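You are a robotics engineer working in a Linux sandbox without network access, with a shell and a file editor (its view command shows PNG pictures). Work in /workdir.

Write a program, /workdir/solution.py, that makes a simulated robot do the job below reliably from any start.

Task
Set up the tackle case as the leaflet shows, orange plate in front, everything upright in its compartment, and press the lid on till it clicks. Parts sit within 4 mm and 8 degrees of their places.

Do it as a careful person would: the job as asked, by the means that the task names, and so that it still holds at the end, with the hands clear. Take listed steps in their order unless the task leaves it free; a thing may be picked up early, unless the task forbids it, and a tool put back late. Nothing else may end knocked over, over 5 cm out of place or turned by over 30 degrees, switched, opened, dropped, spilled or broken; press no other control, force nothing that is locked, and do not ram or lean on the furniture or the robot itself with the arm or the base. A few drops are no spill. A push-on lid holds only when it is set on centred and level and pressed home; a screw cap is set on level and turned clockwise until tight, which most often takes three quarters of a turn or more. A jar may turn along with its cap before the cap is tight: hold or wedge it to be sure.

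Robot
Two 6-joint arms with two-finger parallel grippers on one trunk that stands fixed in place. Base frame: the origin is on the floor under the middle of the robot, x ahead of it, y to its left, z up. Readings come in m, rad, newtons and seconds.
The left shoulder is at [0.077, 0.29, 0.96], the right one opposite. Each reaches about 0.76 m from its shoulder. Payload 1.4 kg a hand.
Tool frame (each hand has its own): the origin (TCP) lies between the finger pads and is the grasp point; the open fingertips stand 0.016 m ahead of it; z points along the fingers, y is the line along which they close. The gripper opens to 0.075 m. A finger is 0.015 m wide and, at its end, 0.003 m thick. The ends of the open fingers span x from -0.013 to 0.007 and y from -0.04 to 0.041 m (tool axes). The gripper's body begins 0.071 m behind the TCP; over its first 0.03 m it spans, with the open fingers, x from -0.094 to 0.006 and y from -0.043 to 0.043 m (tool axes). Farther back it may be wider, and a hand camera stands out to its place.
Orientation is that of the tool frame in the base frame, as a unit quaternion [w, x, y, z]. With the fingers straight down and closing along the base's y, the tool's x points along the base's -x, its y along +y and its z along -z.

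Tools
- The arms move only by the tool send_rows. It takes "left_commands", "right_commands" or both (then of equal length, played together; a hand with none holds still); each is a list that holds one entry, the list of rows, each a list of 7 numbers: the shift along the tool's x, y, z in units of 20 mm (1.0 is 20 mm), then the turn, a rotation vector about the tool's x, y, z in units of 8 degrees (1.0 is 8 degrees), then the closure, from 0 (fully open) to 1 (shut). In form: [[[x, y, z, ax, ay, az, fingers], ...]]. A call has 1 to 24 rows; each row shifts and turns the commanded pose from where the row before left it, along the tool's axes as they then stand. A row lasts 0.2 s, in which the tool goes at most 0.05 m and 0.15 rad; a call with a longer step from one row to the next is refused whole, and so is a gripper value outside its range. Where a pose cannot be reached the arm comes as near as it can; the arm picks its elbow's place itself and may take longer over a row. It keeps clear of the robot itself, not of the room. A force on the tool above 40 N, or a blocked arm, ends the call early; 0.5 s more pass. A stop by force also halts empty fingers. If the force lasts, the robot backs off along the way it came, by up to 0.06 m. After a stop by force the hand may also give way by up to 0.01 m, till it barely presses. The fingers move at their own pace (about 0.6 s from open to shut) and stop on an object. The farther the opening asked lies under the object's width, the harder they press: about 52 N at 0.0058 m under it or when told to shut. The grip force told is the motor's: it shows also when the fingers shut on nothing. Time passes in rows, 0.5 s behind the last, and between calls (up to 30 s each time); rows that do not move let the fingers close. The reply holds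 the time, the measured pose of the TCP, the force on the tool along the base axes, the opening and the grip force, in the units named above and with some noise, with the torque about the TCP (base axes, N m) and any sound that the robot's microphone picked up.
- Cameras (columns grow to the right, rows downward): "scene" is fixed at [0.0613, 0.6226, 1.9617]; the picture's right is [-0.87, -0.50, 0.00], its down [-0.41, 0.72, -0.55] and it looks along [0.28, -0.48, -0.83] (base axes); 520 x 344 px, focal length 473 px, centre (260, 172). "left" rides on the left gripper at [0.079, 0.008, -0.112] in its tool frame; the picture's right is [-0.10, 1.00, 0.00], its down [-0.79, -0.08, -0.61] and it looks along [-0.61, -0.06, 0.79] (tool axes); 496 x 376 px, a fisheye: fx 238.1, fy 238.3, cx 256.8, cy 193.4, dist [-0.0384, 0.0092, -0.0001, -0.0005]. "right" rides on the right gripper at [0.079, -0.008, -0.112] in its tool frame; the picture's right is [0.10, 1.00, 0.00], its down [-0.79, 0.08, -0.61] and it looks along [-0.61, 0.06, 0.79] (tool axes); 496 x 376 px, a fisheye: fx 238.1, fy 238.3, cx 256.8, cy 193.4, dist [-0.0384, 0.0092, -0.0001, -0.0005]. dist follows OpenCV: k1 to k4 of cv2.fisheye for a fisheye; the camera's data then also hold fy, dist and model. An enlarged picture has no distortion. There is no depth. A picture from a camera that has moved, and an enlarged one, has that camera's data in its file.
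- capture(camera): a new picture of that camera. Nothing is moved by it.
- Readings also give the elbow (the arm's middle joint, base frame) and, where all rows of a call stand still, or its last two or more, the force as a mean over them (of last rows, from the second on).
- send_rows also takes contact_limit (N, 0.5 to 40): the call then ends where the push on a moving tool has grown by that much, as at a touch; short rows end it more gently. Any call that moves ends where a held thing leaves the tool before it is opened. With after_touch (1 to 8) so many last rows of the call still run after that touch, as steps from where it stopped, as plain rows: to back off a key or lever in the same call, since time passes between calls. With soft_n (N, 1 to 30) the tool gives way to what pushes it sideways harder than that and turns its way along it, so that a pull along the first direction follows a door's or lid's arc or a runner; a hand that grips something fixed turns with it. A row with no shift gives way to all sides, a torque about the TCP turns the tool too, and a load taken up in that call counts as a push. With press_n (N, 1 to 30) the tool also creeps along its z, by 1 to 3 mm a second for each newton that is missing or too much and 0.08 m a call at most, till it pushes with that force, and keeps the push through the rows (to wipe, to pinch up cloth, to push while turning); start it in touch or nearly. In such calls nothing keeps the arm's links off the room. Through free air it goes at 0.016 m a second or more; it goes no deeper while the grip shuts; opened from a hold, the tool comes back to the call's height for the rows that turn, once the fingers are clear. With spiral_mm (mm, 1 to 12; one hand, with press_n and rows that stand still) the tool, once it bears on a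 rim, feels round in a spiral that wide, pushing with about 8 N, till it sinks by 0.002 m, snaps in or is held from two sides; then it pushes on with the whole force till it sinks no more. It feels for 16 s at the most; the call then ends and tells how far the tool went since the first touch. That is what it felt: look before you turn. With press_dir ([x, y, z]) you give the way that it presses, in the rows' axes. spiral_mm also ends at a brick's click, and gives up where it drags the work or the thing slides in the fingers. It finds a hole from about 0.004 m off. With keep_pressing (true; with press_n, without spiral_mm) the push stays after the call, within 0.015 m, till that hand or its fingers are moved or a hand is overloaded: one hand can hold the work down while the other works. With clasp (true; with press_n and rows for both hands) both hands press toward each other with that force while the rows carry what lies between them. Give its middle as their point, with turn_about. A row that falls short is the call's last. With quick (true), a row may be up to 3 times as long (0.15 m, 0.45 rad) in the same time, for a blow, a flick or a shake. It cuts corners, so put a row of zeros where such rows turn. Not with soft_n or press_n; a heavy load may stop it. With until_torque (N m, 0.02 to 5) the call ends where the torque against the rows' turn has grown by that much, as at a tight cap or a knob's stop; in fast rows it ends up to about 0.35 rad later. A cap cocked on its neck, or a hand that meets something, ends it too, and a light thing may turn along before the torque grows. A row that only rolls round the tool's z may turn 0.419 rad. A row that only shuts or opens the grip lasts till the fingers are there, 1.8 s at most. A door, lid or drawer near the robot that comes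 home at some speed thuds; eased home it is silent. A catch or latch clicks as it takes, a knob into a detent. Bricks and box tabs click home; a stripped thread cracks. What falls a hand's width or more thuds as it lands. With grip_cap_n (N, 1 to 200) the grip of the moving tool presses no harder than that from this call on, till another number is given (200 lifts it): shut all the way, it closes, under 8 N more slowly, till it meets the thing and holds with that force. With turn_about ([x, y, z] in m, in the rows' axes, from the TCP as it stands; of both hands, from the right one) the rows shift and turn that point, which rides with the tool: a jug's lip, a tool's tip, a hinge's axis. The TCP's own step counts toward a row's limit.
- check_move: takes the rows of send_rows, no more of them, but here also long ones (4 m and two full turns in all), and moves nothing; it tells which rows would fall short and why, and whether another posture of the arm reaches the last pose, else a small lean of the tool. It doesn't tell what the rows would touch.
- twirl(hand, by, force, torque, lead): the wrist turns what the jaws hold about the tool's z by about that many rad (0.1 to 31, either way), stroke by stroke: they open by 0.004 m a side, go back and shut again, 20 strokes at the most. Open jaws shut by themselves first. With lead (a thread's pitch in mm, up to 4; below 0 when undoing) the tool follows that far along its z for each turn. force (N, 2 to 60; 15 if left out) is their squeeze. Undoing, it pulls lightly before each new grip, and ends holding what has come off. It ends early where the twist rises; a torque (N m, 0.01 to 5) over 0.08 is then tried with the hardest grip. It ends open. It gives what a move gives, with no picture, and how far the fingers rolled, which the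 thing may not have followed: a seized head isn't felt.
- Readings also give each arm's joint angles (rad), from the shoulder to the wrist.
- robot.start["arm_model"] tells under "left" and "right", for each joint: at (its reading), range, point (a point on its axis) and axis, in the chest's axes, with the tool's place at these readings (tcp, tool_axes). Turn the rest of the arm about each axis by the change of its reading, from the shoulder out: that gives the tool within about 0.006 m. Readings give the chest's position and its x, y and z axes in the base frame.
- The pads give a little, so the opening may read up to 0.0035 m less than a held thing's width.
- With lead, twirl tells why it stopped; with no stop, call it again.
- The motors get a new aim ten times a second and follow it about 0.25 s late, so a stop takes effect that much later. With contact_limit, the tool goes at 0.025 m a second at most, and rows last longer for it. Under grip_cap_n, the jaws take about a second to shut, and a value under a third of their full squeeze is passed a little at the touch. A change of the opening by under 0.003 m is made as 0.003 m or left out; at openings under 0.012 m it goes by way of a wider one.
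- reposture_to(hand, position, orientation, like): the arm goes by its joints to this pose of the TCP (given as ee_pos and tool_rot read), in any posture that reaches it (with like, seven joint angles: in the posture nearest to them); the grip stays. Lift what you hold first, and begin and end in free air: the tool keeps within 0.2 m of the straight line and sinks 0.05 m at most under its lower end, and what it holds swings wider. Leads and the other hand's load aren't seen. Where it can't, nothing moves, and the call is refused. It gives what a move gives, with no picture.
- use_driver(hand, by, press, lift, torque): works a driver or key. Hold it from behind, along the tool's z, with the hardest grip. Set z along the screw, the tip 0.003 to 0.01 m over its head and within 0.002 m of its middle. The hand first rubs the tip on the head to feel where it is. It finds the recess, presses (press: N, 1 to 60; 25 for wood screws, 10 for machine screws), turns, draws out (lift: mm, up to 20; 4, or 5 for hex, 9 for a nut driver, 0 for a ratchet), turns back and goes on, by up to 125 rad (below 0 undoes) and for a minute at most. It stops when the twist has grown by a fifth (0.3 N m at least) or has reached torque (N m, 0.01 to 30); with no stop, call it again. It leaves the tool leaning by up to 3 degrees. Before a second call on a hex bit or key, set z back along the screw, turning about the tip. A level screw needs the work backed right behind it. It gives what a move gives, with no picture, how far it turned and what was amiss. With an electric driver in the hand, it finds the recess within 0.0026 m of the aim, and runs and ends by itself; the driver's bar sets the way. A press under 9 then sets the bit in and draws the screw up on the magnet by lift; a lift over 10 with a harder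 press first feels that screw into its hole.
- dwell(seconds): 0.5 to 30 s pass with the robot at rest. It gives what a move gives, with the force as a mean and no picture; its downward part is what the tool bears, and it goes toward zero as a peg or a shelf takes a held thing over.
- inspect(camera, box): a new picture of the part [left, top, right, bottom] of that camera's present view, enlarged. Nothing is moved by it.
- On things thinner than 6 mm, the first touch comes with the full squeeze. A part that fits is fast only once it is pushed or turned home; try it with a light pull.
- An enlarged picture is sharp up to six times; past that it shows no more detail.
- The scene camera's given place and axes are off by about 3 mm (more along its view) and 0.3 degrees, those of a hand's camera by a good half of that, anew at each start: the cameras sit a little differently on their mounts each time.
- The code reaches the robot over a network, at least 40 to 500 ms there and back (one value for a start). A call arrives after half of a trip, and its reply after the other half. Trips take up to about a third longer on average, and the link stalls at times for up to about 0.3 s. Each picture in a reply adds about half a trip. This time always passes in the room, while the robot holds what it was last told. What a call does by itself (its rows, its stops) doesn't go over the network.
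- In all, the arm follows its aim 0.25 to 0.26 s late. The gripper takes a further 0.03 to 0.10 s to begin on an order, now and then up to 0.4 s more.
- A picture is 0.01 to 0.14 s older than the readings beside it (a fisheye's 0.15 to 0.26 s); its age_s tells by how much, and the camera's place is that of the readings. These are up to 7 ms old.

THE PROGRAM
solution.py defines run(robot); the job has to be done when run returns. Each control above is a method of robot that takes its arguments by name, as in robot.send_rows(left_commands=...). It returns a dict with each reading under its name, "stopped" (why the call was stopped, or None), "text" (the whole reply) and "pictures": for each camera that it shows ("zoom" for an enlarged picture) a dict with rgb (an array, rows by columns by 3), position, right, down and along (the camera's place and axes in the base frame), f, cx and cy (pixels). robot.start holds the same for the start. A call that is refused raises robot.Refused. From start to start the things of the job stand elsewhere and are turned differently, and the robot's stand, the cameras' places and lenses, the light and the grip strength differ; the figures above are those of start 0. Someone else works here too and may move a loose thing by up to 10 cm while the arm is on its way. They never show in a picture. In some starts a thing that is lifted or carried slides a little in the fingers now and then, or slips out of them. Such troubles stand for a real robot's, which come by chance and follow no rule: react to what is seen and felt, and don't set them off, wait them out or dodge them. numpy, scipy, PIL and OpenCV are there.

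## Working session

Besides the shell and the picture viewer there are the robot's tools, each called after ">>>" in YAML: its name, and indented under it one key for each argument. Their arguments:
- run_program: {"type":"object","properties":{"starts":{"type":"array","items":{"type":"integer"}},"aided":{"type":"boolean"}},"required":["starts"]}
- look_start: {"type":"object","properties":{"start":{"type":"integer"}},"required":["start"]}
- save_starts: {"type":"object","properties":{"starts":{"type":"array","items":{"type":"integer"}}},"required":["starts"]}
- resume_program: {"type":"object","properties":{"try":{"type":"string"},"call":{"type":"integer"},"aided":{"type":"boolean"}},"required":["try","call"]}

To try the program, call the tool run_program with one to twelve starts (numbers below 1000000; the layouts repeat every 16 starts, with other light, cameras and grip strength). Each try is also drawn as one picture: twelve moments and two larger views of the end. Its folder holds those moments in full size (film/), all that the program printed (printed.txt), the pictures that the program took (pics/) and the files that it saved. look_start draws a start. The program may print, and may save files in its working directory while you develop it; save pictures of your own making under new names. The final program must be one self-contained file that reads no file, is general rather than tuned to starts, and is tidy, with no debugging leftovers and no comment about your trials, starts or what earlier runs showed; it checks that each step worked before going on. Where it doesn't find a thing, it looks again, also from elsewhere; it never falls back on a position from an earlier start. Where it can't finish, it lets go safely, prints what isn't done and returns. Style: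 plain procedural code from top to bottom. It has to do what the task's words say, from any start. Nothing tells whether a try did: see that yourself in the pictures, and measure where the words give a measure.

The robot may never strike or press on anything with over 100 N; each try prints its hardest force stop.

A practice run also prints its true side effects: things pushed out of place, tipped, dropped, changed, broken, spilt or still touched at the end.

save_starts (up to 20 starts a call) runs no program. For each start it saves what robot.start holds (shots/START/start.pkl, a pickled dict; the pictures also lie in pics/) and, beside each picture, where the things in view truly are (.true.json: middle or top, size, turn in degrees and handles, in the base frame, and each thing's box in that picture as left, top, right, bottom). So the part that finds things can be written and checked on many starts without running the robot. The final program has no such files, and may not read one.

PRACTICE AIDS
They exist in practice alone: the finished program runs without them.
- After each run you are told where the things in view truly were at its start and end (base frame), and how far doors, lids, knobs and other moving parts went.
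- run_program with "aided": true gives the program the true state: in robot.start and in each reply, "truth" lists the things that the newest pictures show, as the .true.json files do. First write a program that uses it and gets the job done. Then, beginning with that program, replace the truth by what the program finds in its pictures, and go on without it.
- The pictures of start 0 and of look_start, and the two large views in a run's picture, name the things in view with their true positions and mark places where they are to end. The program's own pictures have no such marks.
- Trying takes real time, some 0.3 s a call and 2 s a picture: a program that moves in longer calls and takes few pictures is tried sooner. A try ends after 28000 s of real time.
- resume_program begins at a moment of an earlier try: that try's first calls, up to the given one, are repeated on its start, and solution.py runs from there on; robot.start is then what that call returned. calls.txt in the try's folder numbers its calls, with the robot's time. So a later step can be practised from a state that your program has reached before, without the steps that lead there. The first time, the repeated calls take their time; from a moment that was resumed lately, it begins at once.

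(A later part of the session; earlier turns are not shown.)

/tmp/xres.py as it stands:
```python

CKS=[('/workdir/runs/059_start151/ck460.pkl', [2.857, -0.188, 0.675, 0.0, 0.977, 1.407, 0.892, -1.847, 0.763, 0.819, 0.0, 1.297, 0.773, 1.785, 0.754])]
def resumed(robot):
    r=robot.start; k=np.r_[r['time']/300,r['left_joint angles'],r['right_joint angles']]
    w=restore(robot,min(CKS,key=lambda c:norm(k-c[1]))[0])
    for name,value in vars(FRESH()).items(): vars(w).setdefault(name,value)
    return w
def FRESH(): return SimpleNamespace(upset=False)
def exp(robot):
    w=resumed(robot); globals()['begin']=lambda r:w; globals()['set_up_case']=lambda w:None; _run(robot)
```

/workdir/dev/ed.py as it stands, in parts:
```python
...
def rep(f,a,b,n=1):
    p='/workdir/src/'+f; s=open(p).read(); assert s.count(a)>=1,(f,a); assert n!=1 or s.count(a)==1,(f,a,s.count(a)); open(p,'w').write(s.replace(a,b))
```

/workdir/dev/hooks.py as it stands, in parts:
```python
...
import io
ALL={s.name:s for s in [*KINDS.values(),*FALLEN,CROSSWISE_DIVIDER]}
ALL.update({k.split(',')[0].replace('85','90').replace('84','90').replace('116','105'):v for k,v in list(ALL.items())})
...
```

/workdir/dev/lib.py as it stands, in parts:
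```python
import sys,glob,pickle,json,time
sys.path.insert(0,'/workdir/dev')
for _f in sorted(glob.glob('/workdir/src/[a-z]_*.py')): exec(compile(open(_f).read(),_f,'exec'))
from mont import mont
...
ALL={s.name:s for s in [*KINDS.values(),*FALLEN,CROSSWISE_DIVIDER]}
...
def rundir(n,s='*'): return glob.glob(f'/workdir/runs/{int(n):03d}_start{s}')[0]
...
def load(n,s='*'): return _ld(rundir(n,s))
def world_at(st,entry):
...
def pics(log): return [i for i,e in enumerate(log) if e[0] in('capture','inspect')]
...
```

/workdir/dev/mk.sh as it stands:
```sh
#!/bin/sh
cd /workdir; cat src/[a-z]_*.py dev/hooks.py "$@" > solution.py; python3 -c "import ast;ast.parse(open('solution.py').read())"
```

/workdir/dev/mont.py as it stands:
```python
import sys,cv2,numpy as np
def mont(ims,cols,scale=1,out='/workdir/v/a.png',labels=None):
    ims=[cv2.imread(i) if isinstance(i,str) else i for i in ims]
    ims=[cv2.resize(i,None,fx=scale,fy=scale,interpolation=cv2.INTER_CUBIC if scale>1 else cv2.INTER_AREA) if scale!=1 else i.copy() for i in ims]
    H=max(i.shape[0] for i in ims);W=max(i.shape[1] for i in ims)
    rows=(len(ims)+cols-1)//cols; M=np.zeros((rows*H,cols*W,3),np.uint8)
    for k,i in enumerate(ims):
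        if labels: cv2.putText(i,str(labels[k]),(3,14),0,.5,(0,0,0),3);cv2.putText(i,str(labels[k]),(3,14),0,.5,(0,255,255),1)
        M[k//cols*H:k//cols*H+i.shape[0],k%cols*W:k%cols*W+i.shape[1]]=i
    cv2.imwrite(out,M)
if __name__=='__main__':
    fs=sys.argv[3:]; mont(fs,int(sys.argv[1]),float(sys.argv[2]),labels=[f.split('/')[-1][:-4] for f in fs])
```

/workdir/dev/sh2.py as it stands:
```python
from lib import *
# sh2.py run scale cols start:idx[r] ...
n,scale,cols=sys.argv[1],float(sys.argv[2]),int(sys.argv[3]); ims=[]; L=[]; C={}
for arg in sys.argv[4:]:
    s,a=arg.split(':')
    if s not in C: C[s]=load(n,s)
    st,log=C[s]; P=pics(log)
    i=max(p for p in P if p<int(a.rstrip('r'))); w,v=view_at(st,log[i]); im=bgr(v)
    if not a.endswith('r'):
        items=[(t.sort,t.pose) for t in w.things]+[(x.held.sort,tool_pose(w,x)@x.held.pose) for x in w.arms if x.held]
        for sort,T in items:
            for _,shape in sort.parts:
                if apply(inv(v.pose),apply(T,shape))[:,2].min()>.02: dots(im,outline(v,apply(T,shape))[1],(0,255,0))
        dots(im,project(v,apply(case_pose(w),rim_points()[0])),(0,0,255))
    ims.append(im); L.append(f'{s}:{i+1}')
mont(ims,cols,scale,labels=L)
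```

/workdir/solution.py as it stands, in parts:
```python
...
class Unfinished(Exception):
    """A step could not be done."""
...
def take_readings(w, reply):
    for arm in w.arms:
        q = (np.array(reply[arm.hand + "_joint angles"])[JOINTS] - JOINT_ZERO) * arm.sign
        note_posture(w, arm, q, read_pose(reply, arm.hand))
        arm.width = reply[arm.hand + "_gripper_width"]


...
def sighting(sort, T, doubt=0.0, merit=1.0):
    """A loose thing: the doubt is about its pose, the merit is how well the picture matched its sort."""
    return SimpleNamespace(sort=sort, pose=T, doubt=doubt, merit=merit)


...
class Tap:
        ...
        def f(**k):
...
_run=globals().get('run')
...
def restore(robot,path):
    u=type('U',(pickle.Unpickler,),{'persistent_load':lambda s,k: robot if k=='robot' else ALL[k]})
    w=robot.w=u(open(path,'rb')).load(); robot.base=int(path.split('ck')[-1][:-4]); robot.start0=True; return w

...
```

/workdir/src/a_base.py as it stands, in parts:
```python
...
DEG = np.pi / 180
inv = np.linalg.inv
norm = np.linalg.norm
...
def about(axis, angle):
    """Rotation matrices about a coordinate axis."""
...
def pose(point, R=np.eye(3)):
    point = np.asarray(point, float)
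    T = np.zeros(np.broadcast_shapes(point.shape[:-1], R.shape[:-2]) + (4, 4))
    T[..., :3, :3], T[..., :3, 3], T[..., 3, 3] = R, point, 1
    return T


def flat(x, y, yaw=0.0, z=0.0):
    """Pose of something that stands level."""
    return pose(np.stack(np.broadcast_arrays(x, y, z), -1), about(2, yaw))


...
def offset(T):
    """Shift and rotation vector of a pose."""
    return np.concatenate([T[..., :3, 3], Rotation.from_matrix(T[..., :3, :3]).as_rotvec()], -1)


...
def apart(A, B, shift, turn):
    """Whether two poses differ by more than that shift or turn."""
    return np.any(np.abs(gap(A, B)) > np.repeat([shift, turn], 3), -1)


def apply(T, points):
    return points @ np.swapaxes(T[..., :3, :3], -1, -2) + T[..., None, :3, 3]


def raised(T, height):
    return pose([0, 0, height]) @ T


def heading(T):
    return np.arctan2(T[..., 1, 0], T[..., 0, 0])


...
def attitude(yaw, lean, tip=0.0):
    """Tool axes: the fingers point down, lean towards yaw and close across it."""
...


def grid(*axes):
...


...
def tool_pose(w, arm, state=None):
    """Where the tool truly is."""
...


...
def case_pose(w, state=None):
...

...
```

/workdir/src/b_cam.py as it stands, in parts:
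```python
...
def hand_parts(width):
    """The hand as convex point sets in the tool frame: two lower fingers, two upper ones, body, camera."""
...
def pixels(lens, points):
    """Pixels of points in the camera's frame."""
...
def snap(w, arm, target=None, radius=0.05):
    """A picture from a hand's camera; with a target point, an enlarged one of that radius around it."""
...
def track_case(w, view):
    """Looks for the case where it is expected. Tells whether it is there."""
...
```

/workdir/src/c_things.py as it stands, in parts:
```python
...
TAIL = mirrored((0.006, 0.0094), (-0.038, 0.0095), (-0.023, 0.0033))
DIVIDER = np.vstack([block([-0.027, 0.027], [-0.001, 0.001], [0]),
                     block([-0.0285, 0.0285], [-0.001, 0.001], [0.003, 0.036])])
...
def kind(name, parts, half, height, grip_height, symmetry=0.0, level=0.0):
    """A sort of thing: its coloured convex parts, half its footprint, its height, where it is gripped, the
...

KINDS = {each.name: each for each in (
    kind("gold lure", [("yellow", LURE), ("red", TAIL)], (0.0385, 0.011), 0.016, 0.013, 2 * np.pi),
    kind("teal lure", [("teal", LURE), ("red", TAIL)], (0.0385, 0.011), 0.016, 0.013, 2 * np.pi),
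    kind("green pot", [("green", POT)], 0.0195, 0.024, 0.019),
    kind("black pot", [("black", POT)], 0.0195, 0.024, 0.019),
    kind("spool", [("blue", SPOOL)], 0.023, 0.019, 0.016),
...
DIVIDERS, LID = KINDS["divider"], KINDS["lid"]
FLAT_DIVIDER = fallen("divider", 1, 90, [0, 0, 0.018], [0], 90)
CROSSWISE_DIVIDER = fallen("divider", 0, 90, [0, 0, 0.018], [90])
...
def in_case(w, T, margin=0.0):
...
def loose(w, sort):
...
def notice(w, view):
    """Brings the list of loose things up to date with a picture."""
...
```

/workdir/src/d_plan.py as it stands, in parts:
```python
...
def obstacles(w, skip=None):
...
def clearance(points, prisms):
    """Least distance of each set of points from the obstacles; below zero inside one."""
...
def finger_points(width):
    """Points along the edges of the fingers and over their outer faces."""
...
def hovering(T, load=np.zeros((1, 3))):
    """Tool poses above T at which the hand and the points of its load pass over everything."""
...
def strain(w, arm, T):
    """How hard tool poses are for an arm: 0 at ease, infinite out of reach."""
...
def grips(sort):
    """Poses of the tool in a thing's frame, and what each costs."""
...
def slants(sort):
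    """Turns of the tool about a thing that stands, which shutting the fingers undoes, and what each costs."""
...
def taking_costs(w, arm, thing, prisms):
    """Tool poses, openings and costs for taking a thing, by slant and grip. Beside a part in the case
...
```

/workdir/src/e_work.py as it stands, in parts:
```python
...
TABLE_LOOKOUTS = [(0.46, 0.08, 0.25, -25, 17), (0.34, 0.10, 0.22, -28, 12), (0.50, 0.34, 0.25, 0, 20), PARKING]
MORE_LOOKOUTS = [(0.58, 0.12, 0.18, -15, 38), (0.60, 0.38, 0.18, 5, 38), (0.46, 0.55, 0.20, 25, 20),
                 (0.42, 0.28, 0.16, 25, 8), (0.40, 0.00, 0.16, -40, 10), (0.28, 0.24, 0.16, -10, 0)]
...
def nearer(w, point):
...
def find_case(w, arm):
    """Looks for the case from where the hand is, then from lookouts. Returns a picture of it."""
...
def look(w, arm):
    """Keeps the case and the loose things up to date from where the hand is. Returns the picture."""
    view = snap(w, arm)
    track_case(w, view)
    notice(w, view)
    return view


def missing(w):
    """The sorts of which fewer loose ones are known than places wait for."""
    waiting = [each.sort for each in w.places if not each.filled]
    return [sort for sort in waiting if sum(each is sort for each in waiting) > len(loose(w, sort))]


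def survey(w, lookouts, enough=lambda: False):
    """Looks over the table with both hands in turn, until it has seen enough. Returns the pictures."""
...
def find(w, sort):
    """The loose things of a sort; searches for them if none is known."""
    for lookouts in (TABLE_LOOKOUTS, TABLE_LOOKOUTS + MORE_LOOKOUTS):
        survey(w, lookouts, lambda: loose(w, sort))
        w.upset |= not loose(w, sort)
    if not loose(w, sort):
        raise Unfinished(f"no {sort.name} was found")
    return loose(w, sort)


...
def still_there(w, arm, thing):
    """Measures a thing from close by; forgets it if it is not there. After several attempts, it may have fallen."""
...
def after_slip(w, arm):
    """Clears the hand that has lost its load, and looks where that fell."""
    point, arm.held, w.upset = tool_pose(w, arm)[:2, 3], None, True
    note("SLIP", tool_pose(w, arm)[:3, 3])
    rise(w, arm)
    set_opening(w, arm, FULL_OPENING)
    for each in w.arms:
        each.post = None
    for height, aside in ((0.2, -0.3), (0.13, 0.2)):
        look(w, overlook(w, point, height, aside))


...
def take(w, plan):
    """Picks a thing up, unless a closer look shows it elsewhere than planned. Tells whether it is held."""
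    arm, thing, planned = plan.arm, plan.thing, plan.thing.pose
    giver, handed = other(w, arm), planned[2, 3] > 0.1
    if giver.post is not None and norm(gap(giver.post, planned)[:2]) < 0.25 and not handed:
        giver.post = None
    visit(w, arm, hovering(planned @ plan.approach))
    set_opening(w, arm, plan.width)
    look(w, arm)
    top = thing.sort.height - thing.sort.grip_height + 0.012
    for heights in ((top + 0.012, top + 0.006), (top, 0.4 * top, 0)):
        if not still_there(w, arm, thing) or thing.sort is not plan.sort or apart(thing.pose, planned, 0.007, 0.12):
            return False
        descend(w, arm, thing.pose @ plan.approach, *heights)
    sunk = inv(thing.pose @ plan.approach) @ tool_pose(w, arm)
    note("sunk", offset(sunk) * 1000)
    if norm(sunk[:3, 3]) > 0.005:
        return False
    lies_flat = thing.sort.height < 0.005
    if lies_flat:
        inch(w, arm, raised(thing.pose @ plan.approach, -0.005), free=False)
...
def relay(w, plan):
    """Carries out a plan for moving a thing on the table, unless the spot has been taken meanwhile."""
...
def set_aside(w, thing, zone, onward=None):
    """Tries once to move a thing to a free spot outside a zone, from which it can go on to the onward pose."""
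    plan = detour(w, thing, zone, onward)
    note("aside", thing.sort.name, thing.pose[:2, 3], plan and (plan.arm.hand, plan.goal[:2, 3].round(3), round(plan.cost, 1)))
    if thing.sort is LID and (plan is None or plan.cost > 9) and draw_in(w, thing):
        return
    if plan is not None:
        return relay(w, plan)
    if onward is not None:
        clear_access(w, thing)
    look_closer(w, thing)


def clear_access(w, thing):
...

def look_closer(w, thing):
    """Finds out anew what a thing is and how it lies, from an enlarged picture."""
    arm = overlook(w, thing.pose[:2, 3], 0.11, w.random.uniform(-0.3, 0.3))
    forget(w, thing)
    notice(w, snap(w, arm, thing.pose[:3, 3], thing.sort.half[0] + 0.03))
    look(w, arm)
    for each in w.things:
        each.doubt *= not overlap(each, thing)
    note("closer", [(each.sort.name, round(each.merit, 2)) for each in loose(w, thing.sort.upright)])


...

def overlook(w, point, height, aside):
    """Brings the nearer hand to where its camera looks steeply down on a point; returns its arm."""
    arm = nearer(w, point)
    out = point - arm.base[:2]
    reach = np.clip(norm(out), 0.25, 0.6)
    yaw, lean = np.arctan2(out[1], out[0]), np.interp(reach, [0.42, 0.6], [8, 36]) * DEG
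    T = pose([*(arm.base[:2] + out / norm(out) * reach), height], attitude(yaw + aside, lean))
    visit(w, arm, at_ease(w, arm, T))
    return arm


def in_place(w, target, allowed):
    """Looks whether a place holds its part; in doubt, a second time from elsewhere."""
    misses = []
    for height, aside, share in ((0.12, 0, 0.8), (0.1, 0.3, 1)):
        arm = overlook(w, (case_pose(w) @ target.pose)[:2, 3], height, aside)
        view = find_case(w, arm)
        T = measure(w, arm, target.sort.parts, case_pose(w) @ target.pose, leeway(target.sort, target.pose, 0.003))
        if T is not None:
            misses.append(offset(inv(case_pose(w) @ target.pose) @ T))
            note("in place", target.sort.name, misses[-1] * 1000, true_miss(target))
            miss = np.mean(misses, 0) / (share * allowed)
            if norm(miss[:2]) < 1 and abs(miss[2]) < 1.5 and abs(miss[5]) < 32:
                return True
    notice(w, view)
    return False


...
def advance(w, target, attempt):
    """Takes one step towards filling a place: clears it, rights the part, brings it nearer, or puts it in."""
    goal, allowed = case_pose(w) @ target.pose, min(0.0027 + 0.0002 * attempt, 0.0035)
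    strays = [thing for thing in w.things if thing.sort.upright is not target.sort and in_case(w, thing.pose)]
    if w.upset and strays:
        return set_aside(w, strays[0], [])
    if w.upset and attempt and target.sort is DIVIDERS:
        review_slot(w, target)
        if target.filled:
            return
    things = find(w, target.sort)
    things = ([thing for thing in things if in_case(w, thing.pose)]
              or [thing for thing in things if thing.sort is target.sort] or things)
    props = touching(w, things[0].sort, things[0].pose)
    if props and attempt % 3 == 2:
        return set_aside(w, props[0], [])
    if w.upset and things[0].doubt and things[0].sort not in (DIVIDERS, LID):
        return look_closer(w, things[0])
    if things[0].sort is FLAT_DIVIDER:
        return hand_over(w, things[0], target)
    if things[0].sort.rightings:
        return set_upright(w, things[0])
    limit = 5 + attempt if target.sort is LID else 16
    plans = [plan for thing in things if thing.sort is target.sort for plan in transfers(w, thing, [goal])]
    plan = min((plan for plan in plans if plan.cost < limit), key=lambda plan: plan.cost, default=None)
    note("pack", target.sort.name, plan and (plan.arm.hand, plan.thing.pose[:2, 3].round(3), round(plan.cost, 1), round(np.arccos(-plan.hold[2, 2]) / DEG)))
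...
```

```bash
cd /workdir/dev; cat > /tmp/e10.py <<'E'
import sys; sys.path.insert(0,'/workdir/dev')
from ed import *
A,B,C,D,E='a_base.py','b_cam.py','c_things.py','d_plan.py','e_work.py'
src=open('/workdir/src/'+E).read()
i=src.index('def overlook('); j=src.index('def in_place(')
over=src[i:j]; rep(E,over,'')
rep(E,'''def missing(w):''',over+'''def peer(w, point):
    """Brings the nearer hand to where its camera is straight above a point, to see past the walls; returns its arm."""
    arm = nearer(w, point)
    turns = attitude(*(grid(np.arange(-150, 151, 15), [-20, -10, 0], np.arange(-40, 41, 10)) * DEG).T)
    poses = pose(np.r_[point, 0.22] - turns @ arm.mount[:3, 3], turns)
    down = pixels(arm.lens, -(poses @ arm.mount)[:, 2, :3])
    costs = strain(w, arm, poses) + (norm(down - [arm.lens["cx"], arm.lens["cy"]], axis=1) / 100) ** 2
    costs += 0.1 * np.maximum(70 - down[:, 1], 0) + 0.5 * w.random.random(len(costs))
    if costs.min() > 10:
        return overlook(w, point, 0.16, 0)
    visit(w, arm, poses[costs.argmin()])
    return arm


def missing(w):''')
rep(E,'''    """The loose things of a sort; searches for them if none is known."""
    for lookouts in (TABLE_LOOKOUTS, TABLE_LOOKOUTS + MORE_LOOKOUTS):
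        survey(w, lookouts, lambda: loose(w, sort))
        w.upset |= not loose(w, sort)
''','''    """The loose things of a sort. If none is known, it searches the table and the case."""
    for lookouts in (TABLE_LOOKOUTS, TABLE_LOOKOUTS + MORE_LOOKOUTS):
        survey(w, lookouts, lambda: loose(w, sort))
        w.upset |= not loose(w, sort)
        for point in grid([0.04, -0.04], [0.07, -0.07], [0]):
            if not loose(w, sort):
                look(w, peer(w, apply(case_pose(w), point[None])[0, :2]))
''')
rep(E,'''    point, arm.held, w.upset = tool_pose(w, arm)[:2, 3], None, True
''','''    T, arm.held, w.upset = tool_pose(w, arm), None, True
''')
rep(E,'''    for height, aside in ((0.2, -0.3), (0.13, 0.2)):
        look(w, overlook(w, point, height, aside))
''','''    if in_case(w, flat(*T[:2, 3]), 0.02):
        look(w, peer(w, T[:2, 3]))
    for height, aside in ((0.2, -0.3), (0.13, 0.2)):
        look(w, overlook(w, T[:2, 3], height, aside))
''')
rep(E,'''    arm = overlook(w, thing.pose[:2, 3], 0.11, w.random.uniform(-0.3, 0.3))
''','''    point = thing.pose[:2, 3]
    arm = peer(w, point) if in_case(w, thing.pose) else overlook(w, point, 0.11, w.random.uniform(-0.3, 0.3))
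    track_case(w, snap(w, arm))
''')
rep(E,'''    misses = []
    for height, aside, share in ((0.12, 0, 0.8), (0.1, 0.3, 1)):
        arm = overlook(w, (case_pose(w) @ target.pose)[:2, 3], height, aside)
        view = find_case(w, arm)
''','''    misses, point = [], (case_pose(w) @ target.pose)[:2, 3]
    for height, aside, share in ((0.12, 0, 0.8), (0.1, 0.3, 1)):
        arm = overlook(w, point, height, aside)
        find_case(w, arm)
''')
rep(E,'''    notice(w, view)
    return False


def careful''','''    look(w, peer(w, point))
    return False


def careful''')
rep(E,'''    if w.upset and strays:
        return set_aside(w, strays[0], [])
''','''    if w.upset and strays:
        return look_closer(w, strays[0]) if doubtful(w, strays[0]) else set_aside(w, strays[0], [])
''')
rep(E,'''    if w.upset and things[0].doubt and things[0].sort not in (DIVIDERS, LID):
''','''    if doubtful(w, things[0]):
''')
rep(E,'''def look_closer(w, thing):''','''def doubtful(w, thing):
    """Once anything has fallen, a small part seen only from afar may lie otherwise than it seems."""
    return w.upset and thing.doubt > 0 and thing.sort not in (DIVIDERS, LID)


def look_closer(w, thing):''')
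E
python3 /tmp/e10.py
cat > q23.py <<'E'
from lib import *
st,log=load(59,153); w=world_at(st,log[460])
def visit(w,arm,T):
    o=Rotation.from_matrix(T[:3,:3]@about(1,-np.pi)).as_euler('ZXY')/DEG
    print(arm.hand,T[:3,3],o.round(),'strain',strain(w,arm,T).round(1),pixels(arm.lens,-(T@arm.mount)[2,:3]).round(),apply(T,np.vstack(hand_parts(.075)))[:,2].min().round(3))
for x in (.36,.43,.5,.56,.6):
    for y in (0,.1,.22,-.1): print(x,y,end=' '); peer(w,np.array([x,y]))
E
python3 q23.py
```

```text
0.36 0 Traceback (most recent call last):
  File "/workdir/dev/q23.py", line 7, in <module>
    for y in (0,.1,.22,-.1): print(x,y,end=' '); peer(w,np.array([x,y]))
                                                 ~~~~^^^^^^^^^^^^^^^^^^^
  File "/workdir/src/e_work.py", line 161, in peer
    visit(w, arm, poses[costs.argmin()])
    ~~~~~^^^^^^^^^^^^^^^^^^^^^^^^^^^^^^^
  File "/workdir/src/e_work.py", line 83, in visit
    travel(w, arm, T)
    ~~~~~~^^^^^^^^^^^
  File "/workdir/src/e_work.py", line 60, in travel
    rise(w, arm)
    ~~~~^^^^^^^^
  File "/workdir/src/e_work.py", line 49, in rise
    return get_in_step(w, arm)
  File "/workdir/src/a_base.py", line 359, in get_in_step
    take_readings(w, w.robot.reposture_to(hand=arm.hand, position=T[:3, 3].tolist(),
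                     ^^^^^^^^^^^^^^^^^^^^
AttributeError: 'types.SimpleNamespace' object has no attribute 'reposture_to'
```

```bash
cd /workdir/dev; sed -i 's/^for x in/import lib; lib.visit=visit\nfor x in/' q23.py; python3 q23.py
```

```text
0.36 0 left [ 0.356 -0.039  0.089] [-120.   10.   20.] strain 0.0 [223. 123.] 0.065
0.36 0.1 left [0.384 0.128 0.088] [60.  0. 20.] strain 0.0 [265. 119.] 0.071
0.36 0.22 left [0.381 0.19  0.088] [-45.   0.  20.] strain 0.0 [265. 119.] 0.071
0.36 -0.1 right [ 0.343 -0.068  0.088] [105.  -0.  20.] strain 0.0 [249. 120.] 0.071
0.43 0 left [ 0.395 -0.012  0.088] [-150.    0.   20.] strain 0.0 [265. 119.] 0.071
0.43 0.1 left [0.436 0.061 0.089] [-105.   10.   20.] strain 0.0 [223. 123.] 0.065
0.43 0.22 left [0.423 0.184 0.088] [-90.   0.  20.] strain 0.0 [265. 119.] 0.071
0.43 -0.1 right [ 0.413 -0.068  0.088] [105.  -0.  20.] strain 0.0 [249. 120.] 0.071
0.5 0 left [ 0.486 -0.037  0.089] [-135.   10.   20.] strain 0.1 [223. 123.] 0.065
0.5 0.1 left [0.516 0.133 0.088] [75.  0. 20.] strain 0.0 [265. 119.] 0.071
0.5 0.22 left [0.516 0.253 0.088] [75.  0. 20.] strain 0.0 [265. 119.] 0.071
0.5 -0.1 right [ 0.475 -0.074  0.088] [120.   0.  20.] strain 0.0 [249. 120.] 0.071
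0.56 0 left [0.59  0.036 0.091] [ 90. -10.  20.] strain 1.4 [307. 116.] 0.067
0.56 0.1 left [0.567 0.136 0.088] [90.  0. 20.] strain 0.1 [265. 119.] 0.071
0.56 0.22 left [0.557 0.257 0.088] [105.  -0.  20.] strain 0.0 [265. 119.] 0.071
0.56 -0.1 right [ 0.529 -0.081  0.088] [135.   0.  20.] strain 0.0 [249. 120.] 0.071
0.6 0 left [0.69  0.036 0.123] [ 90. -40.  20.] strain 0.4 [430. 119.] 0.084
0.6 0.1 left [0.586 0.063 0.089] [-135.   10.   20.] strain 1.0 [223. 123.] 0.065
0.6 0.22 left [0.596 0.181 0.089] [-120.   10.   20.] strain 0.1 [223. 123.] 0.065
0.6 -0.1 right [ 0.602 -0.049  0.093] [135. -20.  20.] strain 0.0 [332. 130.] 0.063
```

```bash
cd /workdir/dev; sed -i 's/np.arange(-150, 151, 15), \[-20, -10, 0\]/np.arange(-105, 106, 15), [-20, -10, 0]/' ../src/e_work.py; python3 q23.py | tail -9
cat > mid.py <<'E'
# mid.py run start call [code] -> solution.py resuming in the middle of a step (world from the last checkpoint + log)
from lib import *; import os
n,s,c=sys.argv[1:4]; c=int(c); d=rundir(n,s); st,log=load(n,s)
ck=max(k for k in (int(f.split('ck')[-1][:-4]) for f in glob.glob(d+'/ck*.pkl')) if k<=c)
p=max(i for i in pics(log) if i<c); e=log[p]
pickle.dump(dict(state=log[c][3]['state'] if c<len(log) else log[-1][3]['state'],spread=e[3]['spread'],world=pickle.loads(e[2]['world']),arms=log[c-1][3]['arms']),open(f'{d}/mid{c}.pk','wb'))
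open('/tmp/xres.py','w').write(f'''
def exp(robot):
    w=restore(robot,{d+f'/ck{ck}.pkl'!r}); robot.base={c}; m=pickle.load(open({d+f'/mid{c}.pk'!r},'rb'))
    w.state,w.spread=m['state'],m['spread']
    for a,x in zip(w.arms,m['arms']): a.__dict__.update(x); a.in_step=False; a.held=a.post=None
    w.things=[sighting(ALL[n],T,1e-3,.9) for n,T in m['world']['things']]
    take_readings(w,robot.start)
    for a in w.arms: a.aim=a.q
    left,right=w.arms
    {sys.argv[4] if len(sys.argv)>4 else 'pass'}
    globals()['begin']=lambda r:w; globals()['set_up_case']=lambda w:None; _run(robot)
''')
os.system('/workdir/dev/mk.sh /tmp/xres.py '+' '.join(sys.argv[5:]))
E
cat > x_one.py <<'E'
_pack=pack
def pack(w,t):
    _pack(w,t); raise Unfinished('test over')
E
python3 mid.py 59 153 448 "forget(w,loose(w,KINDS['gold lure'])[0]) if loose(w,KINDS['gold lure']) else 0; after_slip(w,right)" dev/x_one.py
```

```text
0.5 -0.1 right [ 0.508 -0.135  0.088] [-90.   0.  20.] strain 0.1 [249. 120.] 0.071
0.56 0 left [0.612 0.036 0.098] [ 90. -20.  20.] strain 0.7 [349. 116.] 0.069
0.56 0.1 left [0.567 0.136 0.088] [90.  0. 20.] strain 0.1 [265. 119.] 0.071
0.56 0.22 left [0.566 0.181 0.089] [-105.   10.   20.] strain 0.0 [223. 123.] 0.065
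0.56 -0.1 right [ 0.591 -0.135  0.091] [-90.  10.  20.] strain 0.0 [207. 117.] 0.068
0.6 0 left [0.69  0.036 0.123] [ 90. -40.  20.] strain 0.4 [430. 119.] 0.084
0.6 0.1 left [0.672 0.136 0.109] [ 90. -30.  20.] strain 0.0 [390. 116.] 0.074
0.6 0.22 left [0.619 0.263 0.091] [105. -10.  20.] strain 0.0 [307. 116.] 0.067
0.6 -0.1 right [ 0.673 -0.135  0.11 ] [-90.  30.  20.] strain 0.0 [124. 117.] 0.075
```

>>> resume_program:
  try: "runs/059_start153"
  call: 448

```text
start 153: the program ran to its end; ended at 1385 s after 342 calls; force stops 0; side effects: none; picture: runs/061_start153/film.png
truly, at the start (base frame, m): tackle case middle [0.563, -0.063, 0.761], turned 98.0 degrees; divider middle [0.428, -0.272, 0.766], turned -94.0 degrees; divider middle [0.425, -0.308, 0.766], turned -94.0 degrees; divider middle [0.422, -0.344, 0.766], turned -94.0 degrees; divider middle [0.42, -0.38, 0.766], turned -94.0 degrees; divider middle [0.417, -0.416, 0.766], turned -94.0 degrees; divider middle [0.414, -0.452, 0.766], turned -94.0 degrees; gold jigging lure middle [0.729, 0.24, 0.748], turned -27.0 degrees; teal jigging lure middle [0.612, 0.133, 0.748], turned 178.0 degrees; green bait pot middle [0.581, 0.321, 0.752], turned 98.0 degrees; blue line spool middle [0.444, 0.367, 0.749], turned 95.0 degrees; blue line spool middle [0.387, -0.121, 0.749], turned 88.0 degrees; black bait pot middle [0.595, 0.201, 0.752], turned 66.0 degrees; red bobber middle [0.384, -0.008, 0.757], turned 1.0 degrees; yellow bobber middle [0.503, 0.212, 0.757], turned 87.0 degrees; pink depth weight middle [0.453, 0.144, 0.755], turned 19.0 degrees
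truly, at the end (base frame, m): tackle case middle [0.483, -0.053, 0.761], turned -92.0 degrees; divider middle [0.546, -0.055, 0.762], turned -92.0 degrees; divider middle [0.424, -0.051, 0.762], turned -92.0 degrees; divider middle [0.487, 0.016, 0.762], turned -92.0 degrees; divider middle [0.422, -0.119, 0.762], turned -92.0 degrees; divider middle [0.482, -0.121, 0.762], turned -92.0 degrees; divider middle [0.426, 0.018, 0.762], turned -92.0 degrees; gold jigging lure middle [0.537, 0.003, 0.752], turned -102.0 degrees; teal jigging lure middle [0.612, 0.133, 0.748], turned 178.0 degrees; green bait pot middle [0.581, 0.321, 0.752], turned 98.0 degrees; blue line spool middle [0.444, 0.367, 0.749], turned 95.0 degrees; blue line spool middle [0.398, -0.573, 0.749], turned 28.0 degrees; black bait pot middle [0.595, 0.201, 0.752], turned 66.0 degrees; red bobber middle [0.37, 0.146, 0.757], turned 16.0 degrees; yellow bobber middle [0.503, 0.212, 0.757], turned 87.0 degrees; pink depth weight middle [0.453, 0.144, 0.755], turned 19.0 degrees
Stopped: the gold lure could not be put in its place. Not in place: gold lure, teal lure, green pot, spool, spool, black pot, red bobber, yellow bobber, pink weight, purple weight, lid
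```

```bash
cd /workdir/dev; head -30 ../runs/061_start153/notes.txt | cut -c1-150; python3 - <<'E'
from lib import *
st,log=load(61,153); print([(i+1,log[i][0][0],log[i][1]['camera'][0]) for i in pics(log) if i<60])
E
python3 sh2.py 61 0.75 3 153:10 153:20 153:21r 153:30 153:40 153:50
```

```text
0 SLIP [0.544 0.005 0.081]
13 CK 461
18 closer [('gold lure', np.float64(0.99))]
18 pack gold lure None
22 measure 0.08 0.75 0.42
25 measure 0.14 0.54 0.35
28 aside gold lure [0.529 0.003] None
32 closer [('gold lure', np.float64(0.98))]
32 pack gold lure None
36 measure 0.13 0.7 0.57
39 measure 0.17 0.55 0.35
42 aside gold lure [0.529 0.003] None
46 closer [('gold lure', np.float64(0.98))]
46 pack gold lure None
50 measure 0.08 0.71 0.49
53 measure 0.19 0.56 0.35
56 aside gold lure [0.529 0.003] None
60 closer [('gold lure', np.float64(0.98))]
60 pack gold lure None
64 measure 0.1 0.74 0.53
67 measure 0.15 0.59 0.37
70 aside gold lure [0.529 0.003] None
74 closer [('gold lure', np.float64(0.98))]
74 pack gold lure None
78 measure 0.09 0.72 0.51
81 measure 0.09 0.62 0.37
84 aside gold lure [0.529 0.003] None
88 closer [('gold lure', np.float64(0.98))]
88 pack gold lure None
92 measure 0.1 0.71 0.5
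[(8, 'c', 'l'), (11, 'c', 'l'), (13, 'c', 'l'), (16, 'c', 'l'), (17, 'i', 'l'), (18, 'c', 'l'), (21, 'c', 'l'), (22, 'i', 'l'), (24, 'c', 'l'), (25, 'i', 'l'), (28, 'c', 'l'), (30, 'c', 'l'), (31, 'i', 'l'), (32, 'c', 'l'), (35, 'c', 'l'), (36, 'i', 'l'), (38, 'c', 'l'), (39, 'i', 'l'), (42, 'c', 'l'), (44, 'c', 'l'), (45, 'i', 'l'), (46, 'c', 'l'), (49, 'c', 'l'), (50, 'i', 'l'), (52, 'c', 'l'), (53, 'i', 'l'), (56, 'c', 'l'), (58, 'c', 'l'), (59, 'i', 'l'), (60, 'c', 'l')]
```

View /workdir/v/a.png

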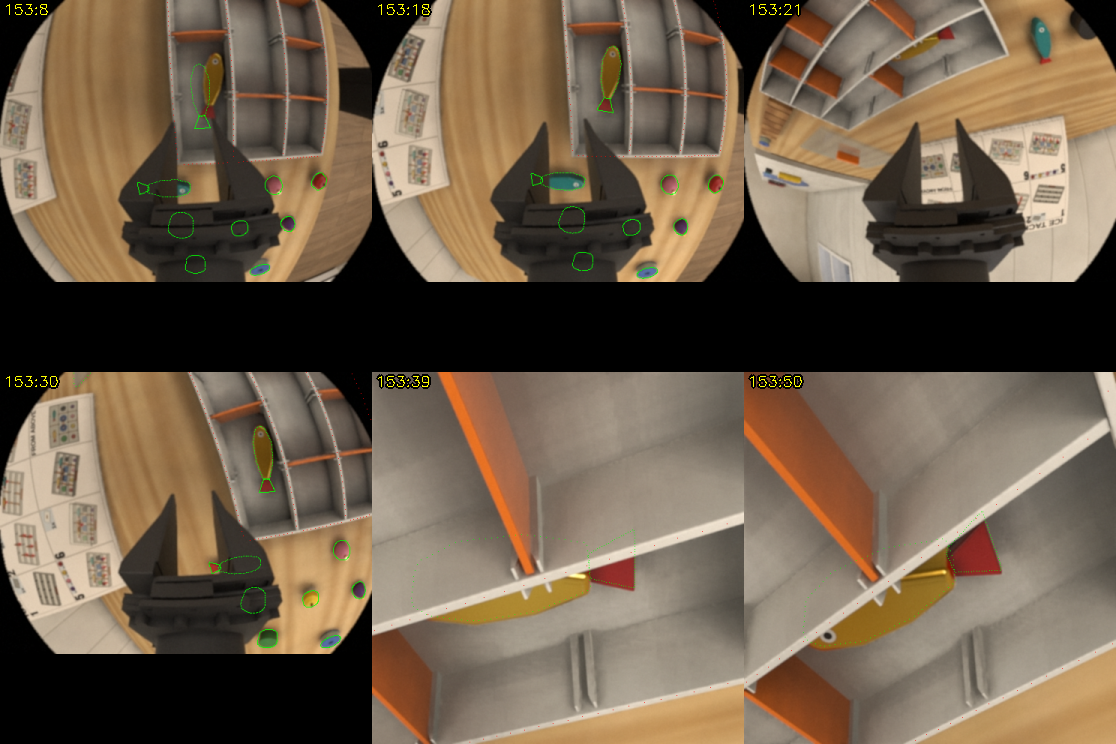

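```bash
cd /workdir; for d in runs/0[3-5]*; do [ -f $d/notes.txt ] || continue; grep -q "calibrated" $d/notes.txt || continue; awk -v d=$(basename $d) '/ pack | aside | right |handover/{last=$2" "$3" "$4} / sunk /{s=$1} /SLIP/{print d, last, "calls since grip", $1-s, $3,$4,$5,$6}' $d/notes.txt; done; echo; n=0; for d in runs/0[3-5]*; do grep -qs calibrated $d/notes.txt && grep -qs "pack gold" $d/notes.txt && n=$((n+1)); done; echo full runs $n; echo regrips in case:; for d in runs/04[4-9]* runs/05*; do grep -qs calibrated $d/notes.txt && awk -v d=$(basename $d) '/in place/{p=$4" "$5; l=$0} / pack /{if (p!="" && index(p,$3)==1 && $3!="spool" && prevl ~ /in place/) print d,l} {prevl=$0}' $d/notes.txt; done | cut -c1-150
```

```text
036_start66 pack purple weight calls since grip 2 [0.475 0.282 0.077] 
036_start66 pack lid ('right', calls since grip 3 [ 0.508 -0.348 0.116]
036_start66 pack lid ('right', calls since grip 2 [ 0.514 -0.354 0.085]
036_start66 pack lid ('right', calls since grip 3 [ 0.508 -0.352 0.113]
040_start81 pack divider ('right', calls since grip 5 [ 0.496 -0.039 0.08
040_start81 pack divider ('right', calls since grip 5 [0.426 0.027 0.087] 
040_start81 pack divider ('right', calls since grip 4 [0.53 0.343 0.076] 
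040_start81 pack divider ('right', calls since grip 4 [0.434 0.058 0.085] 
040_start81 pack divider ('right', calls since grip 3 [0.635 0.27 0.086] 
040_start83 pack divider ('right', calls since grip 8 [ 0.499 -0.018 0.059]
040_start83 pack divider ('right', calls since grip 4 [ 0.497 -0.015 0.079]
040_start83 pack divider ('right', calls since grip 5 [ 0.478 -0.122 0.079]
040_start83 pack divider ('right', calls since grip 4 [0.437 0.028 0.087] 
040_start83 pack divider ('right', calls since grip 6 [ 0.435 -0.177 0.088]
040_start83 pack divider ('right', calls since grip 3 [0.611 0.092 0.085] 
040_start83 pack divider ('right', calls since grip 9 [ 0.372 -0.04 0.051]
040_start83 pack divider ('right', calls since grip 3 [0.363 0.242 0.083] 
040_start91 pack divider ('right', calls since grip 4 [0.409 0.39 0.083] 
040_start91 pack divider ('right', calls since grip 4 [0.409 0.397 0.084] 
040_start91 pack divider ('right', calls since grip 7 [0.489 0.084 0.078] 
040_start91 pack divider ('right', calls since grip 4 [0.428 0.184 0.08 ]
040_start91 pack divider ('right', calls since grip 9 [ 0.508 -0.052 0.044]
040_start91 pack divider ('right', calls since grip 4 [0.419 0.099 0.086] 
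040_start91 pack divider ('right', calls since grip 4 [0.518 0.097 0.088] 
040_start91 pack divider ('right', calls since grip 8 [ 0.451 -0.097 0.075]
040_start91 pack divider ('right', calls since grip 8 [0.359 0.1 0.064] 
040_start91 pack divider ('right', calls since grip 8 [0.368 0.031 0.063] 
040_start91 pack divider ('right', calls since grip 4 [0.37 0.033 0.084] 
040_start91 pack divider ('right', calls since grip 9 [ 0.389 -0.104 0.045]
041_start99 stroke right [-0.03 calls since grip 4 [ 0.461 -0.181 0.096]
041_start99 stroke right [-0.03 calls since grip 4 [ 0.479 -0.114 0.097]
041_start99 stroke right [-0.03 calls since grip 4 [ 0.431 -0.01 0.097]
041_start99 stroke right [-0.03 calls since grip 17 [ 0.434 -0.004 0.072]
041_start99 stroke right [-0.03 calls since grip 16 [ 0.429 -0.141 0.072]
041_start99 stroke right [-0.03 calls since grip 4 [ 0.37 -0.004 0.096]
047_start130 pack teal lure calls since grip 3 [0.564 0.341 0.078] 
056_start136 pack lid ('right', calls since grip 2 [ 0.612 -0.315 0.086]
056_start138 aside lid [ calls since grip 2 [ 0.748 -0.394 0.085]
056_start140 aside teal lure calls since grip 2 [0.359 0.206 0.081] 
059_start150 pack gold lure calls since grip 3 [0.57 0.267 0.079] 
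059_start150 pack purple weight calls since grip 2 [0.355 0.262 0.074] 
059_start153 pack gold lure calls since grip 2 [0.544 0.005 0.081] 

full runs 46
regrips in case:
056_start142 481 in place gold lure [  2.6  -2.3   0.1   0.    0.  -13.6] [ 2.5 -2.7  0.   0. ]
056_start143 775 in place purple weight [-2.6  1.7 -0.6  0.  -0.  -0. ] [-0.4 69.6  0.   0. ]
059_start146 816 in place purple weight [-2.3 -1.4 -0.8  0.   0.   0. ] None
059_start148 808 in place pink weight [-1.5  2.5 -0.2  0.  -0.   0. ] None
059_start153 432 in place gold lure [ 3.6  2.3 -0.6 -0.   0.  -4.5] None
```

```bash
cd /workdir/dev; cat > q24.py <<'E'
from lib import *
st,log=load(61,153); w=world_at(st,log[20]); t=loose(w,KINDS['gold lure'])[0]
print(offset(inv(case_pose(w))@t.pose)*1000)
P=obstacles(w,t)
turns,_=slants(t.sort); holds,_=grips(t.sort)
for arm in w.arms:
    poses,widths,c=taking_costs(w,arm,t,P); print(arm.hand,c.min(),np.isfinite(c).sum())
    s=np.maximum(strain(w,arm,poses),strain(w,arm,hovering(poses)))
    room=np.array([clearance(apply(raised(p,.009),finger_points(wd)),P) for p,wd in zip(poses,widths)])
    room[s==np.inf]=-1
    for k in np.argsort(-room,None)[:4]:
        i,j=np.unravel_index(k,room.shape); print('  room',room[i,j].round(4),'strain',s[i,j].round(1),'slant',(offset(turns[i])[3:]/DEG).round(),'lean',round(np.arccos(-holds[j][2,2])/DEG),round(heading(holds[j])/DEG),widths[i].round(4))
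E
python3 q24.py
```

```text
[   49.902    57.886     2.812    -0.        0.    -1744.94 ]
left inf 0
  room 0.0006 strain 0.0 slant [ 0.  0. 45.] lean 45 180 0.0591
  room 0.0006 strain 0.0 slant [ 9.  4. 45.] lean 45 180 0.0591
  room -0.0002 strain 0.1 slant [-9. -4. 45.] lean 54 180 0.0591
  room -0.0003 strain 0.0 slant [ 9.  4. 45.] lean 54 180 0.0591
right inf 0
  room -0.0001 strain 0.0 slant [10.  3. 30.] lean 25 0 0.0441
  room -0.0003 strain 0.1 slant [  0.   0. -15.] lean 45 0 0.0347
  room -0.0004 strain 0.1 slant [10.  3. 30.] lean 30 0 0.0441
  room -0.0006 strain 0.1 slant [  0.   0. -15.] lean 48 0 0.0347
```

```bash
cd /workdir/dev; cat > /tmp/e11.py <<'E'
import sys; sys.path.insert(0,'/workdir/dev')
from ed import *
A,B,C,D,E='a_base.py','b_cam.py','c_things.py','d_plan.py','e_work.py'
rep(C,'''KINDS = {each.name''','''def by_waist(lure):
    """A lure as it is gripped at its narrow waist."""
    parts = [(colour, apply(inv(WAIST), shape)) for colour, shape in lure.parts]
    sort = kind(lure.name + " by its waist", parts, (0.06, 0.0065), lure.height, lure.grip_height, lure.symmetry)
    sort.upright = lure
    return sort


KINDS = {each.name''')
rep(C,'''DIVIDER = np.vstack([block''','''WAIST = pose([-0.022, 0, 0])
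DIVIDER = np.vstack([block''')
rep(C,'''FLAT_DIVIDER = fallen''','''WAISTS = {name: by_waist(KINDS[name]) for name in ("gold lure", "teal lure")}
FLAT_DIVIDER = fallen''')
rep(E,'''    if plan is not None:
        return relay(w, plan)
    if onward is not None:
        clear_access''','''    if plan is not None:
        return relay(w, plan)
    if thing.sort.name in WAISTS and in_case(w, thing.pose):
        thing.sort, thing.pose = WAISTS[thing.sort.name], thing.pose @ WAIST
        return set_aside(w, thing, zone)
    if onward is not None:
        clear_access''')
E
python3 /tmp/e11.py; sed -i 's/FALLEN,CROSSWISE_DIVIDER\]/FALLEN,CROSSWISE_DIVIDER,*WAISTS.values()]/' lib.py hooks.py
python3 mid.py 59 153 448 "after_slip(w,right)" dev/x_one.py
```

```text
(no output)
```

>>> resume_program:
  try: "runs/059_start153"
  call: 448

```text
start 153: the program ran to its end; ended at 1864 s after 497 calls; force stops 0; side effects: none; picture: runs/062_start153/film.png
truly, at the start (base frame, m): tackle case middle [0.563, -0.063, 0.761], turned 98.0 degrees; divider middle [0.428, -0.272, 0.766], turned -94.0 degrees; divider middle [0.425, -0.308, 0.766], turned -94.0 degrees; divider middle [0.422, -0.344, 0.766], turned -94.0 degrees; divider middle [0.42, -0.38, 0.766], turned -94.0 degrees; divider middle [0.417, -0.416, 0.766], turned -94.0 degrees; divider middle [0.414, -0.452, 0.766], turned -94.0 degrees; gold jigging lure middle [0.729, 0.24, 0.748], turned -27.0 degrees; teal jigging lure middle [0.612, 0.133, 0.748], turned 178.0 degrees; green bait pot middle [0.581, 0.321, 0.752], turned 98.0 degrees; blue line spool middle [0.444, 0.367, 0.749], turned 95.0 degrees; blue line spool middle [0.387, -0.121, 0.749], turned 88.0 degrees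; black bait pot middle [0.595, 0.201, 0.752], turned 66.0 degrees; red bobber middle [0.384, -0.008, 0.757], turned 1.0 degrees; yellow bobber middle [0.503, 0.212, 0.757], turned 87.0 degrees; pink depth weight middle [0.453, 0.144, 0.755], turned 19.0 degrees
truly, at the end (base frame, m): tackle case middle [0.483, -0.053, 0.761], turned -92.0 degrees; divider middle [0.546, -0.055, 0.762], turned -92.0 degrees; divider middle [0.424, -0.051, 0.762], turned -92.0 degrees; divider middle [0.487, 0.016, 0.762], turned -92.0 degrees; divider middle [0.422, -0.119, 0.762], turned -92.0 degrees; divider middle [0.482, -0.121, 0.762], turned -92.0 degrees; divider middle [0.426, 0.018, 0.762], turned -92.0 degrees; gold jigging lure middle [0.537, 0.003, 0.752], turned -102.0 degrees; teal jigging lure middle [0.612, 0.133, 0.748], turned 178.0 degrees; green bait pot middle [0.581, 0.321, 0.752], turned 98.0 degrees; blue line spool middle [0.444, 0.367, 0.749], turned 95.0 degrees; blue line spool middle [0.398, -0.573, 0.749], turned 28.0 degrees; black bait pot middle [0.595, 0.201, 0.752], turned 66.0 degrees; red bobber middle [0.37, 0.146, 0.757], turned 16.0 degrees; yellow bobber middle [0.503, 0.212, 0.757], turned 87.0 degrees; pink depth weight middle [0.453, 0.144, 0.755], turned 19.0 degrees
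Stopped: the gold lure could not be put in its place. Not in place: gold lure, teal lure, green pot, spool, spool, black pot, red bobber, yellow bobber, pink weight, purple weight, lid
```

```bash
cd /workdir/dev; head -24 ../runs/062_start153/notes.txt | cut -c1-150; python3 - <<'E'
from lib import *
st,log=load(62,153); print([(i+1,log[i][0][0],log[i][1]['camera'][0]) for i in pics(log) if i<45])
E
```

```text
0 SLIP [0.544 0.005 0.081]
13 CK 461
18 closer [('gold lure', 0.9), ('gold lure', np.float64(0.99))]
18 pack gold lure None
22 measure 0.05 0.72 0.44
25 measure 0.18 0.56 0.36
28 aside gold lure [0.529 0.003] None
28 aside gold lure by its waist [0.533 0.025] ('left', array([0.39 , 0.507]), np.float64(4.4))
35 measure 0.87 0.57 0.87
38 measure 1 0.12 0
44 closer []
68 closer [('gold lure', np.float64(0.98))]
68 pack gold lure None
72 measure 0.09 0.71 0.51
75 measure 0.16 0.58 0.36
78 aside gold lure [0.529 0.003] None
78 aside gold lure by its waist [0.534 0.025] ('left', array([0.42 , 0.537]), np.float64(4.5))
84 measure 0.85 0.49 0.88
87 measure 0.74 0.18 0
111 closer [('gold lure', np.float64(0.98))]
111 pack gold lure None
115 measure 0.1 0.71 0.51
118 measure 0.11 0.59 0.38
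121 aside gold lure [0.529 0.003] None
[(8, 'c', 'l'), (11, 'c', 'l'), (13, 'c', 'l'), (16, 'c', 'l'), (17, 'i', 'l'), (18, 'c', 'l'), (21, 'c', 'l'), (22, 'i', 'l'), (24, 'c', 'l'), (25, 'i', 'l'), (28, 'c', 'l'), (34, 'c', 'l'), (35, 'i', 'l'), (38, 'i', 'l'), (42, 'c', 'l'), (43, 'i', 'l'), (44, 'c', 'l')]
```

```bash
cd /workdir/dev; cat > /tmp/e12.py <<'E'
import sys; sys.path.insert(0,'/workdir/dev')
from ed import *
A,B,C,D,E='a_base.py','b_cam.py','c_things.py','d_plan.py','e_work.py'
rep(E,'''        if not still_there(w, arm, thing) or thing.sort is not plan.sort or apart(thing.pose, planned, 0.007, 0.12):
''','''        there = still_there(w, arm, thing) or (in_case(w, planned) and thing.doubt == 0)
        if not there or thing.sort is not plan.sort or apart(thing.pose, planned, 0.007, 0.12):
''')
rep(E,'''    """Picks a thing up, unless a closer look shows it elsewhere than planned. Tells whether it is held."""
''','''    """Picks a thing up, unless a closer look shows it elsewhere than planned. In the case, a wall may hide a thing
    that has been measured before. Tells whether it is held."""
''')
E
python3 /tmp/e12.py
python3 mid.py 59 153 448 "[forget(w,t) for t in loose(w,KINDS['gold lure'])]; after_slip(w,right)" dev/x_one.py
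```

```text
(no output)
```

>>> resume_program:
  try: "runs/059_start153"
  call: 448

```text
start 153: the program ran to its end; ended at 1267 s after 283 calls; force stops 0; side effects: none; picture: runs/063_start153/film.png
truly, at the start (base frame, m): tackle case middle [0.563, -0.063, 0.761], turned 98.0 degrees; divider middle [0.428, -0.272, 0.766], turned -94.0 degrees; divider middle [0.425, -0.308, 0.766], turned -94.0 degrees; divider middle [0.422, -0.344, 0.766], turned -94.0 degrees; divider middle [0.42, -0.38, 0.766], turned -94.0 degrees; divider middle [0.417, -0.416, 0.766], turned -94.0 degrees; divider middle [0.414, -0.452, 0.766], turned -94.0 degrees; gold jigging lure middle [0.729, 0.24, 0.748], turned -27.0 degrees; teal jigging lure middle [0.612, 0.133, 0.748], turned 178.0 degrees; green bait pot middle [0.581, 0.321, 0.752], turned 98.0 degrees; blue line spool middle [0.444, 0.367, 0.749], turned 95.0 degrees; blue line spool middle [0.387, -0.121, 0.749], turned 88.0 degrees; black bait pot middle [0.595, 0.201, 0.752], turned 66.0 degrees; red bobber middle [0.384, -0.008, 0.757], turned 1.0 degrees; yellow bobber middle [0.503, 0.212, 0.757], turned 87.0 degrees; pink depth weight middle [0.453, 0.144, 0.755], turned 19.0 degrees
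truly, at the end (base frame, m): tackle case middle [0.483, -0.053, 0.761], turned -92.0 degrees; divider middle [0.546, -0.055, 0.762], turned -92.0 degrees; divider middle [0.424, -0.051, 0.762], turned -92.0 degrees; divider middle [0.487, 0.016, 0.762], turned -92.0 degrees; divider middle [0.422, -0.119, 0.762], turned -92.0 degrees; divider middle [0.482, -0.121, 0.762], turned -92.0 degrees; divider middle [0.426, 0.018, 0.762], turned -92.0 degrees; gold jigging lure middle [0.547, 0.013, 0.752], turned -88.0 degrees; teal jigging lure middle [0.612, 0.133, 0.748], turned 178.0 degrees; green bait pot middle [0.581, 0.321, 0.752], turned 98.0 degrees; blue line spool middle [0.444, 0.367, 0.749], turned 95.0 degrees; blue line spool middle [0.398, -0.573, 0.749], turned 28.0 degrees; black bait pot middle [0.595, 0.201, 0.752], turned 66.0 degrees; red bobber middle [0.37, 0.146, 0.757], turned 16.0 degrees; yellow bobber middle [0.503, 0.212, 0.757], turned 87.0 degrees; pink depth weight middle [0.453, 0.144, 0.755], turned 19.0 degrees
Stopped: test over. Not in place: teal lure, green pot, spool, spool, black pot, red bobber, yellow bobber, pink weight, purple weight, lid
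```

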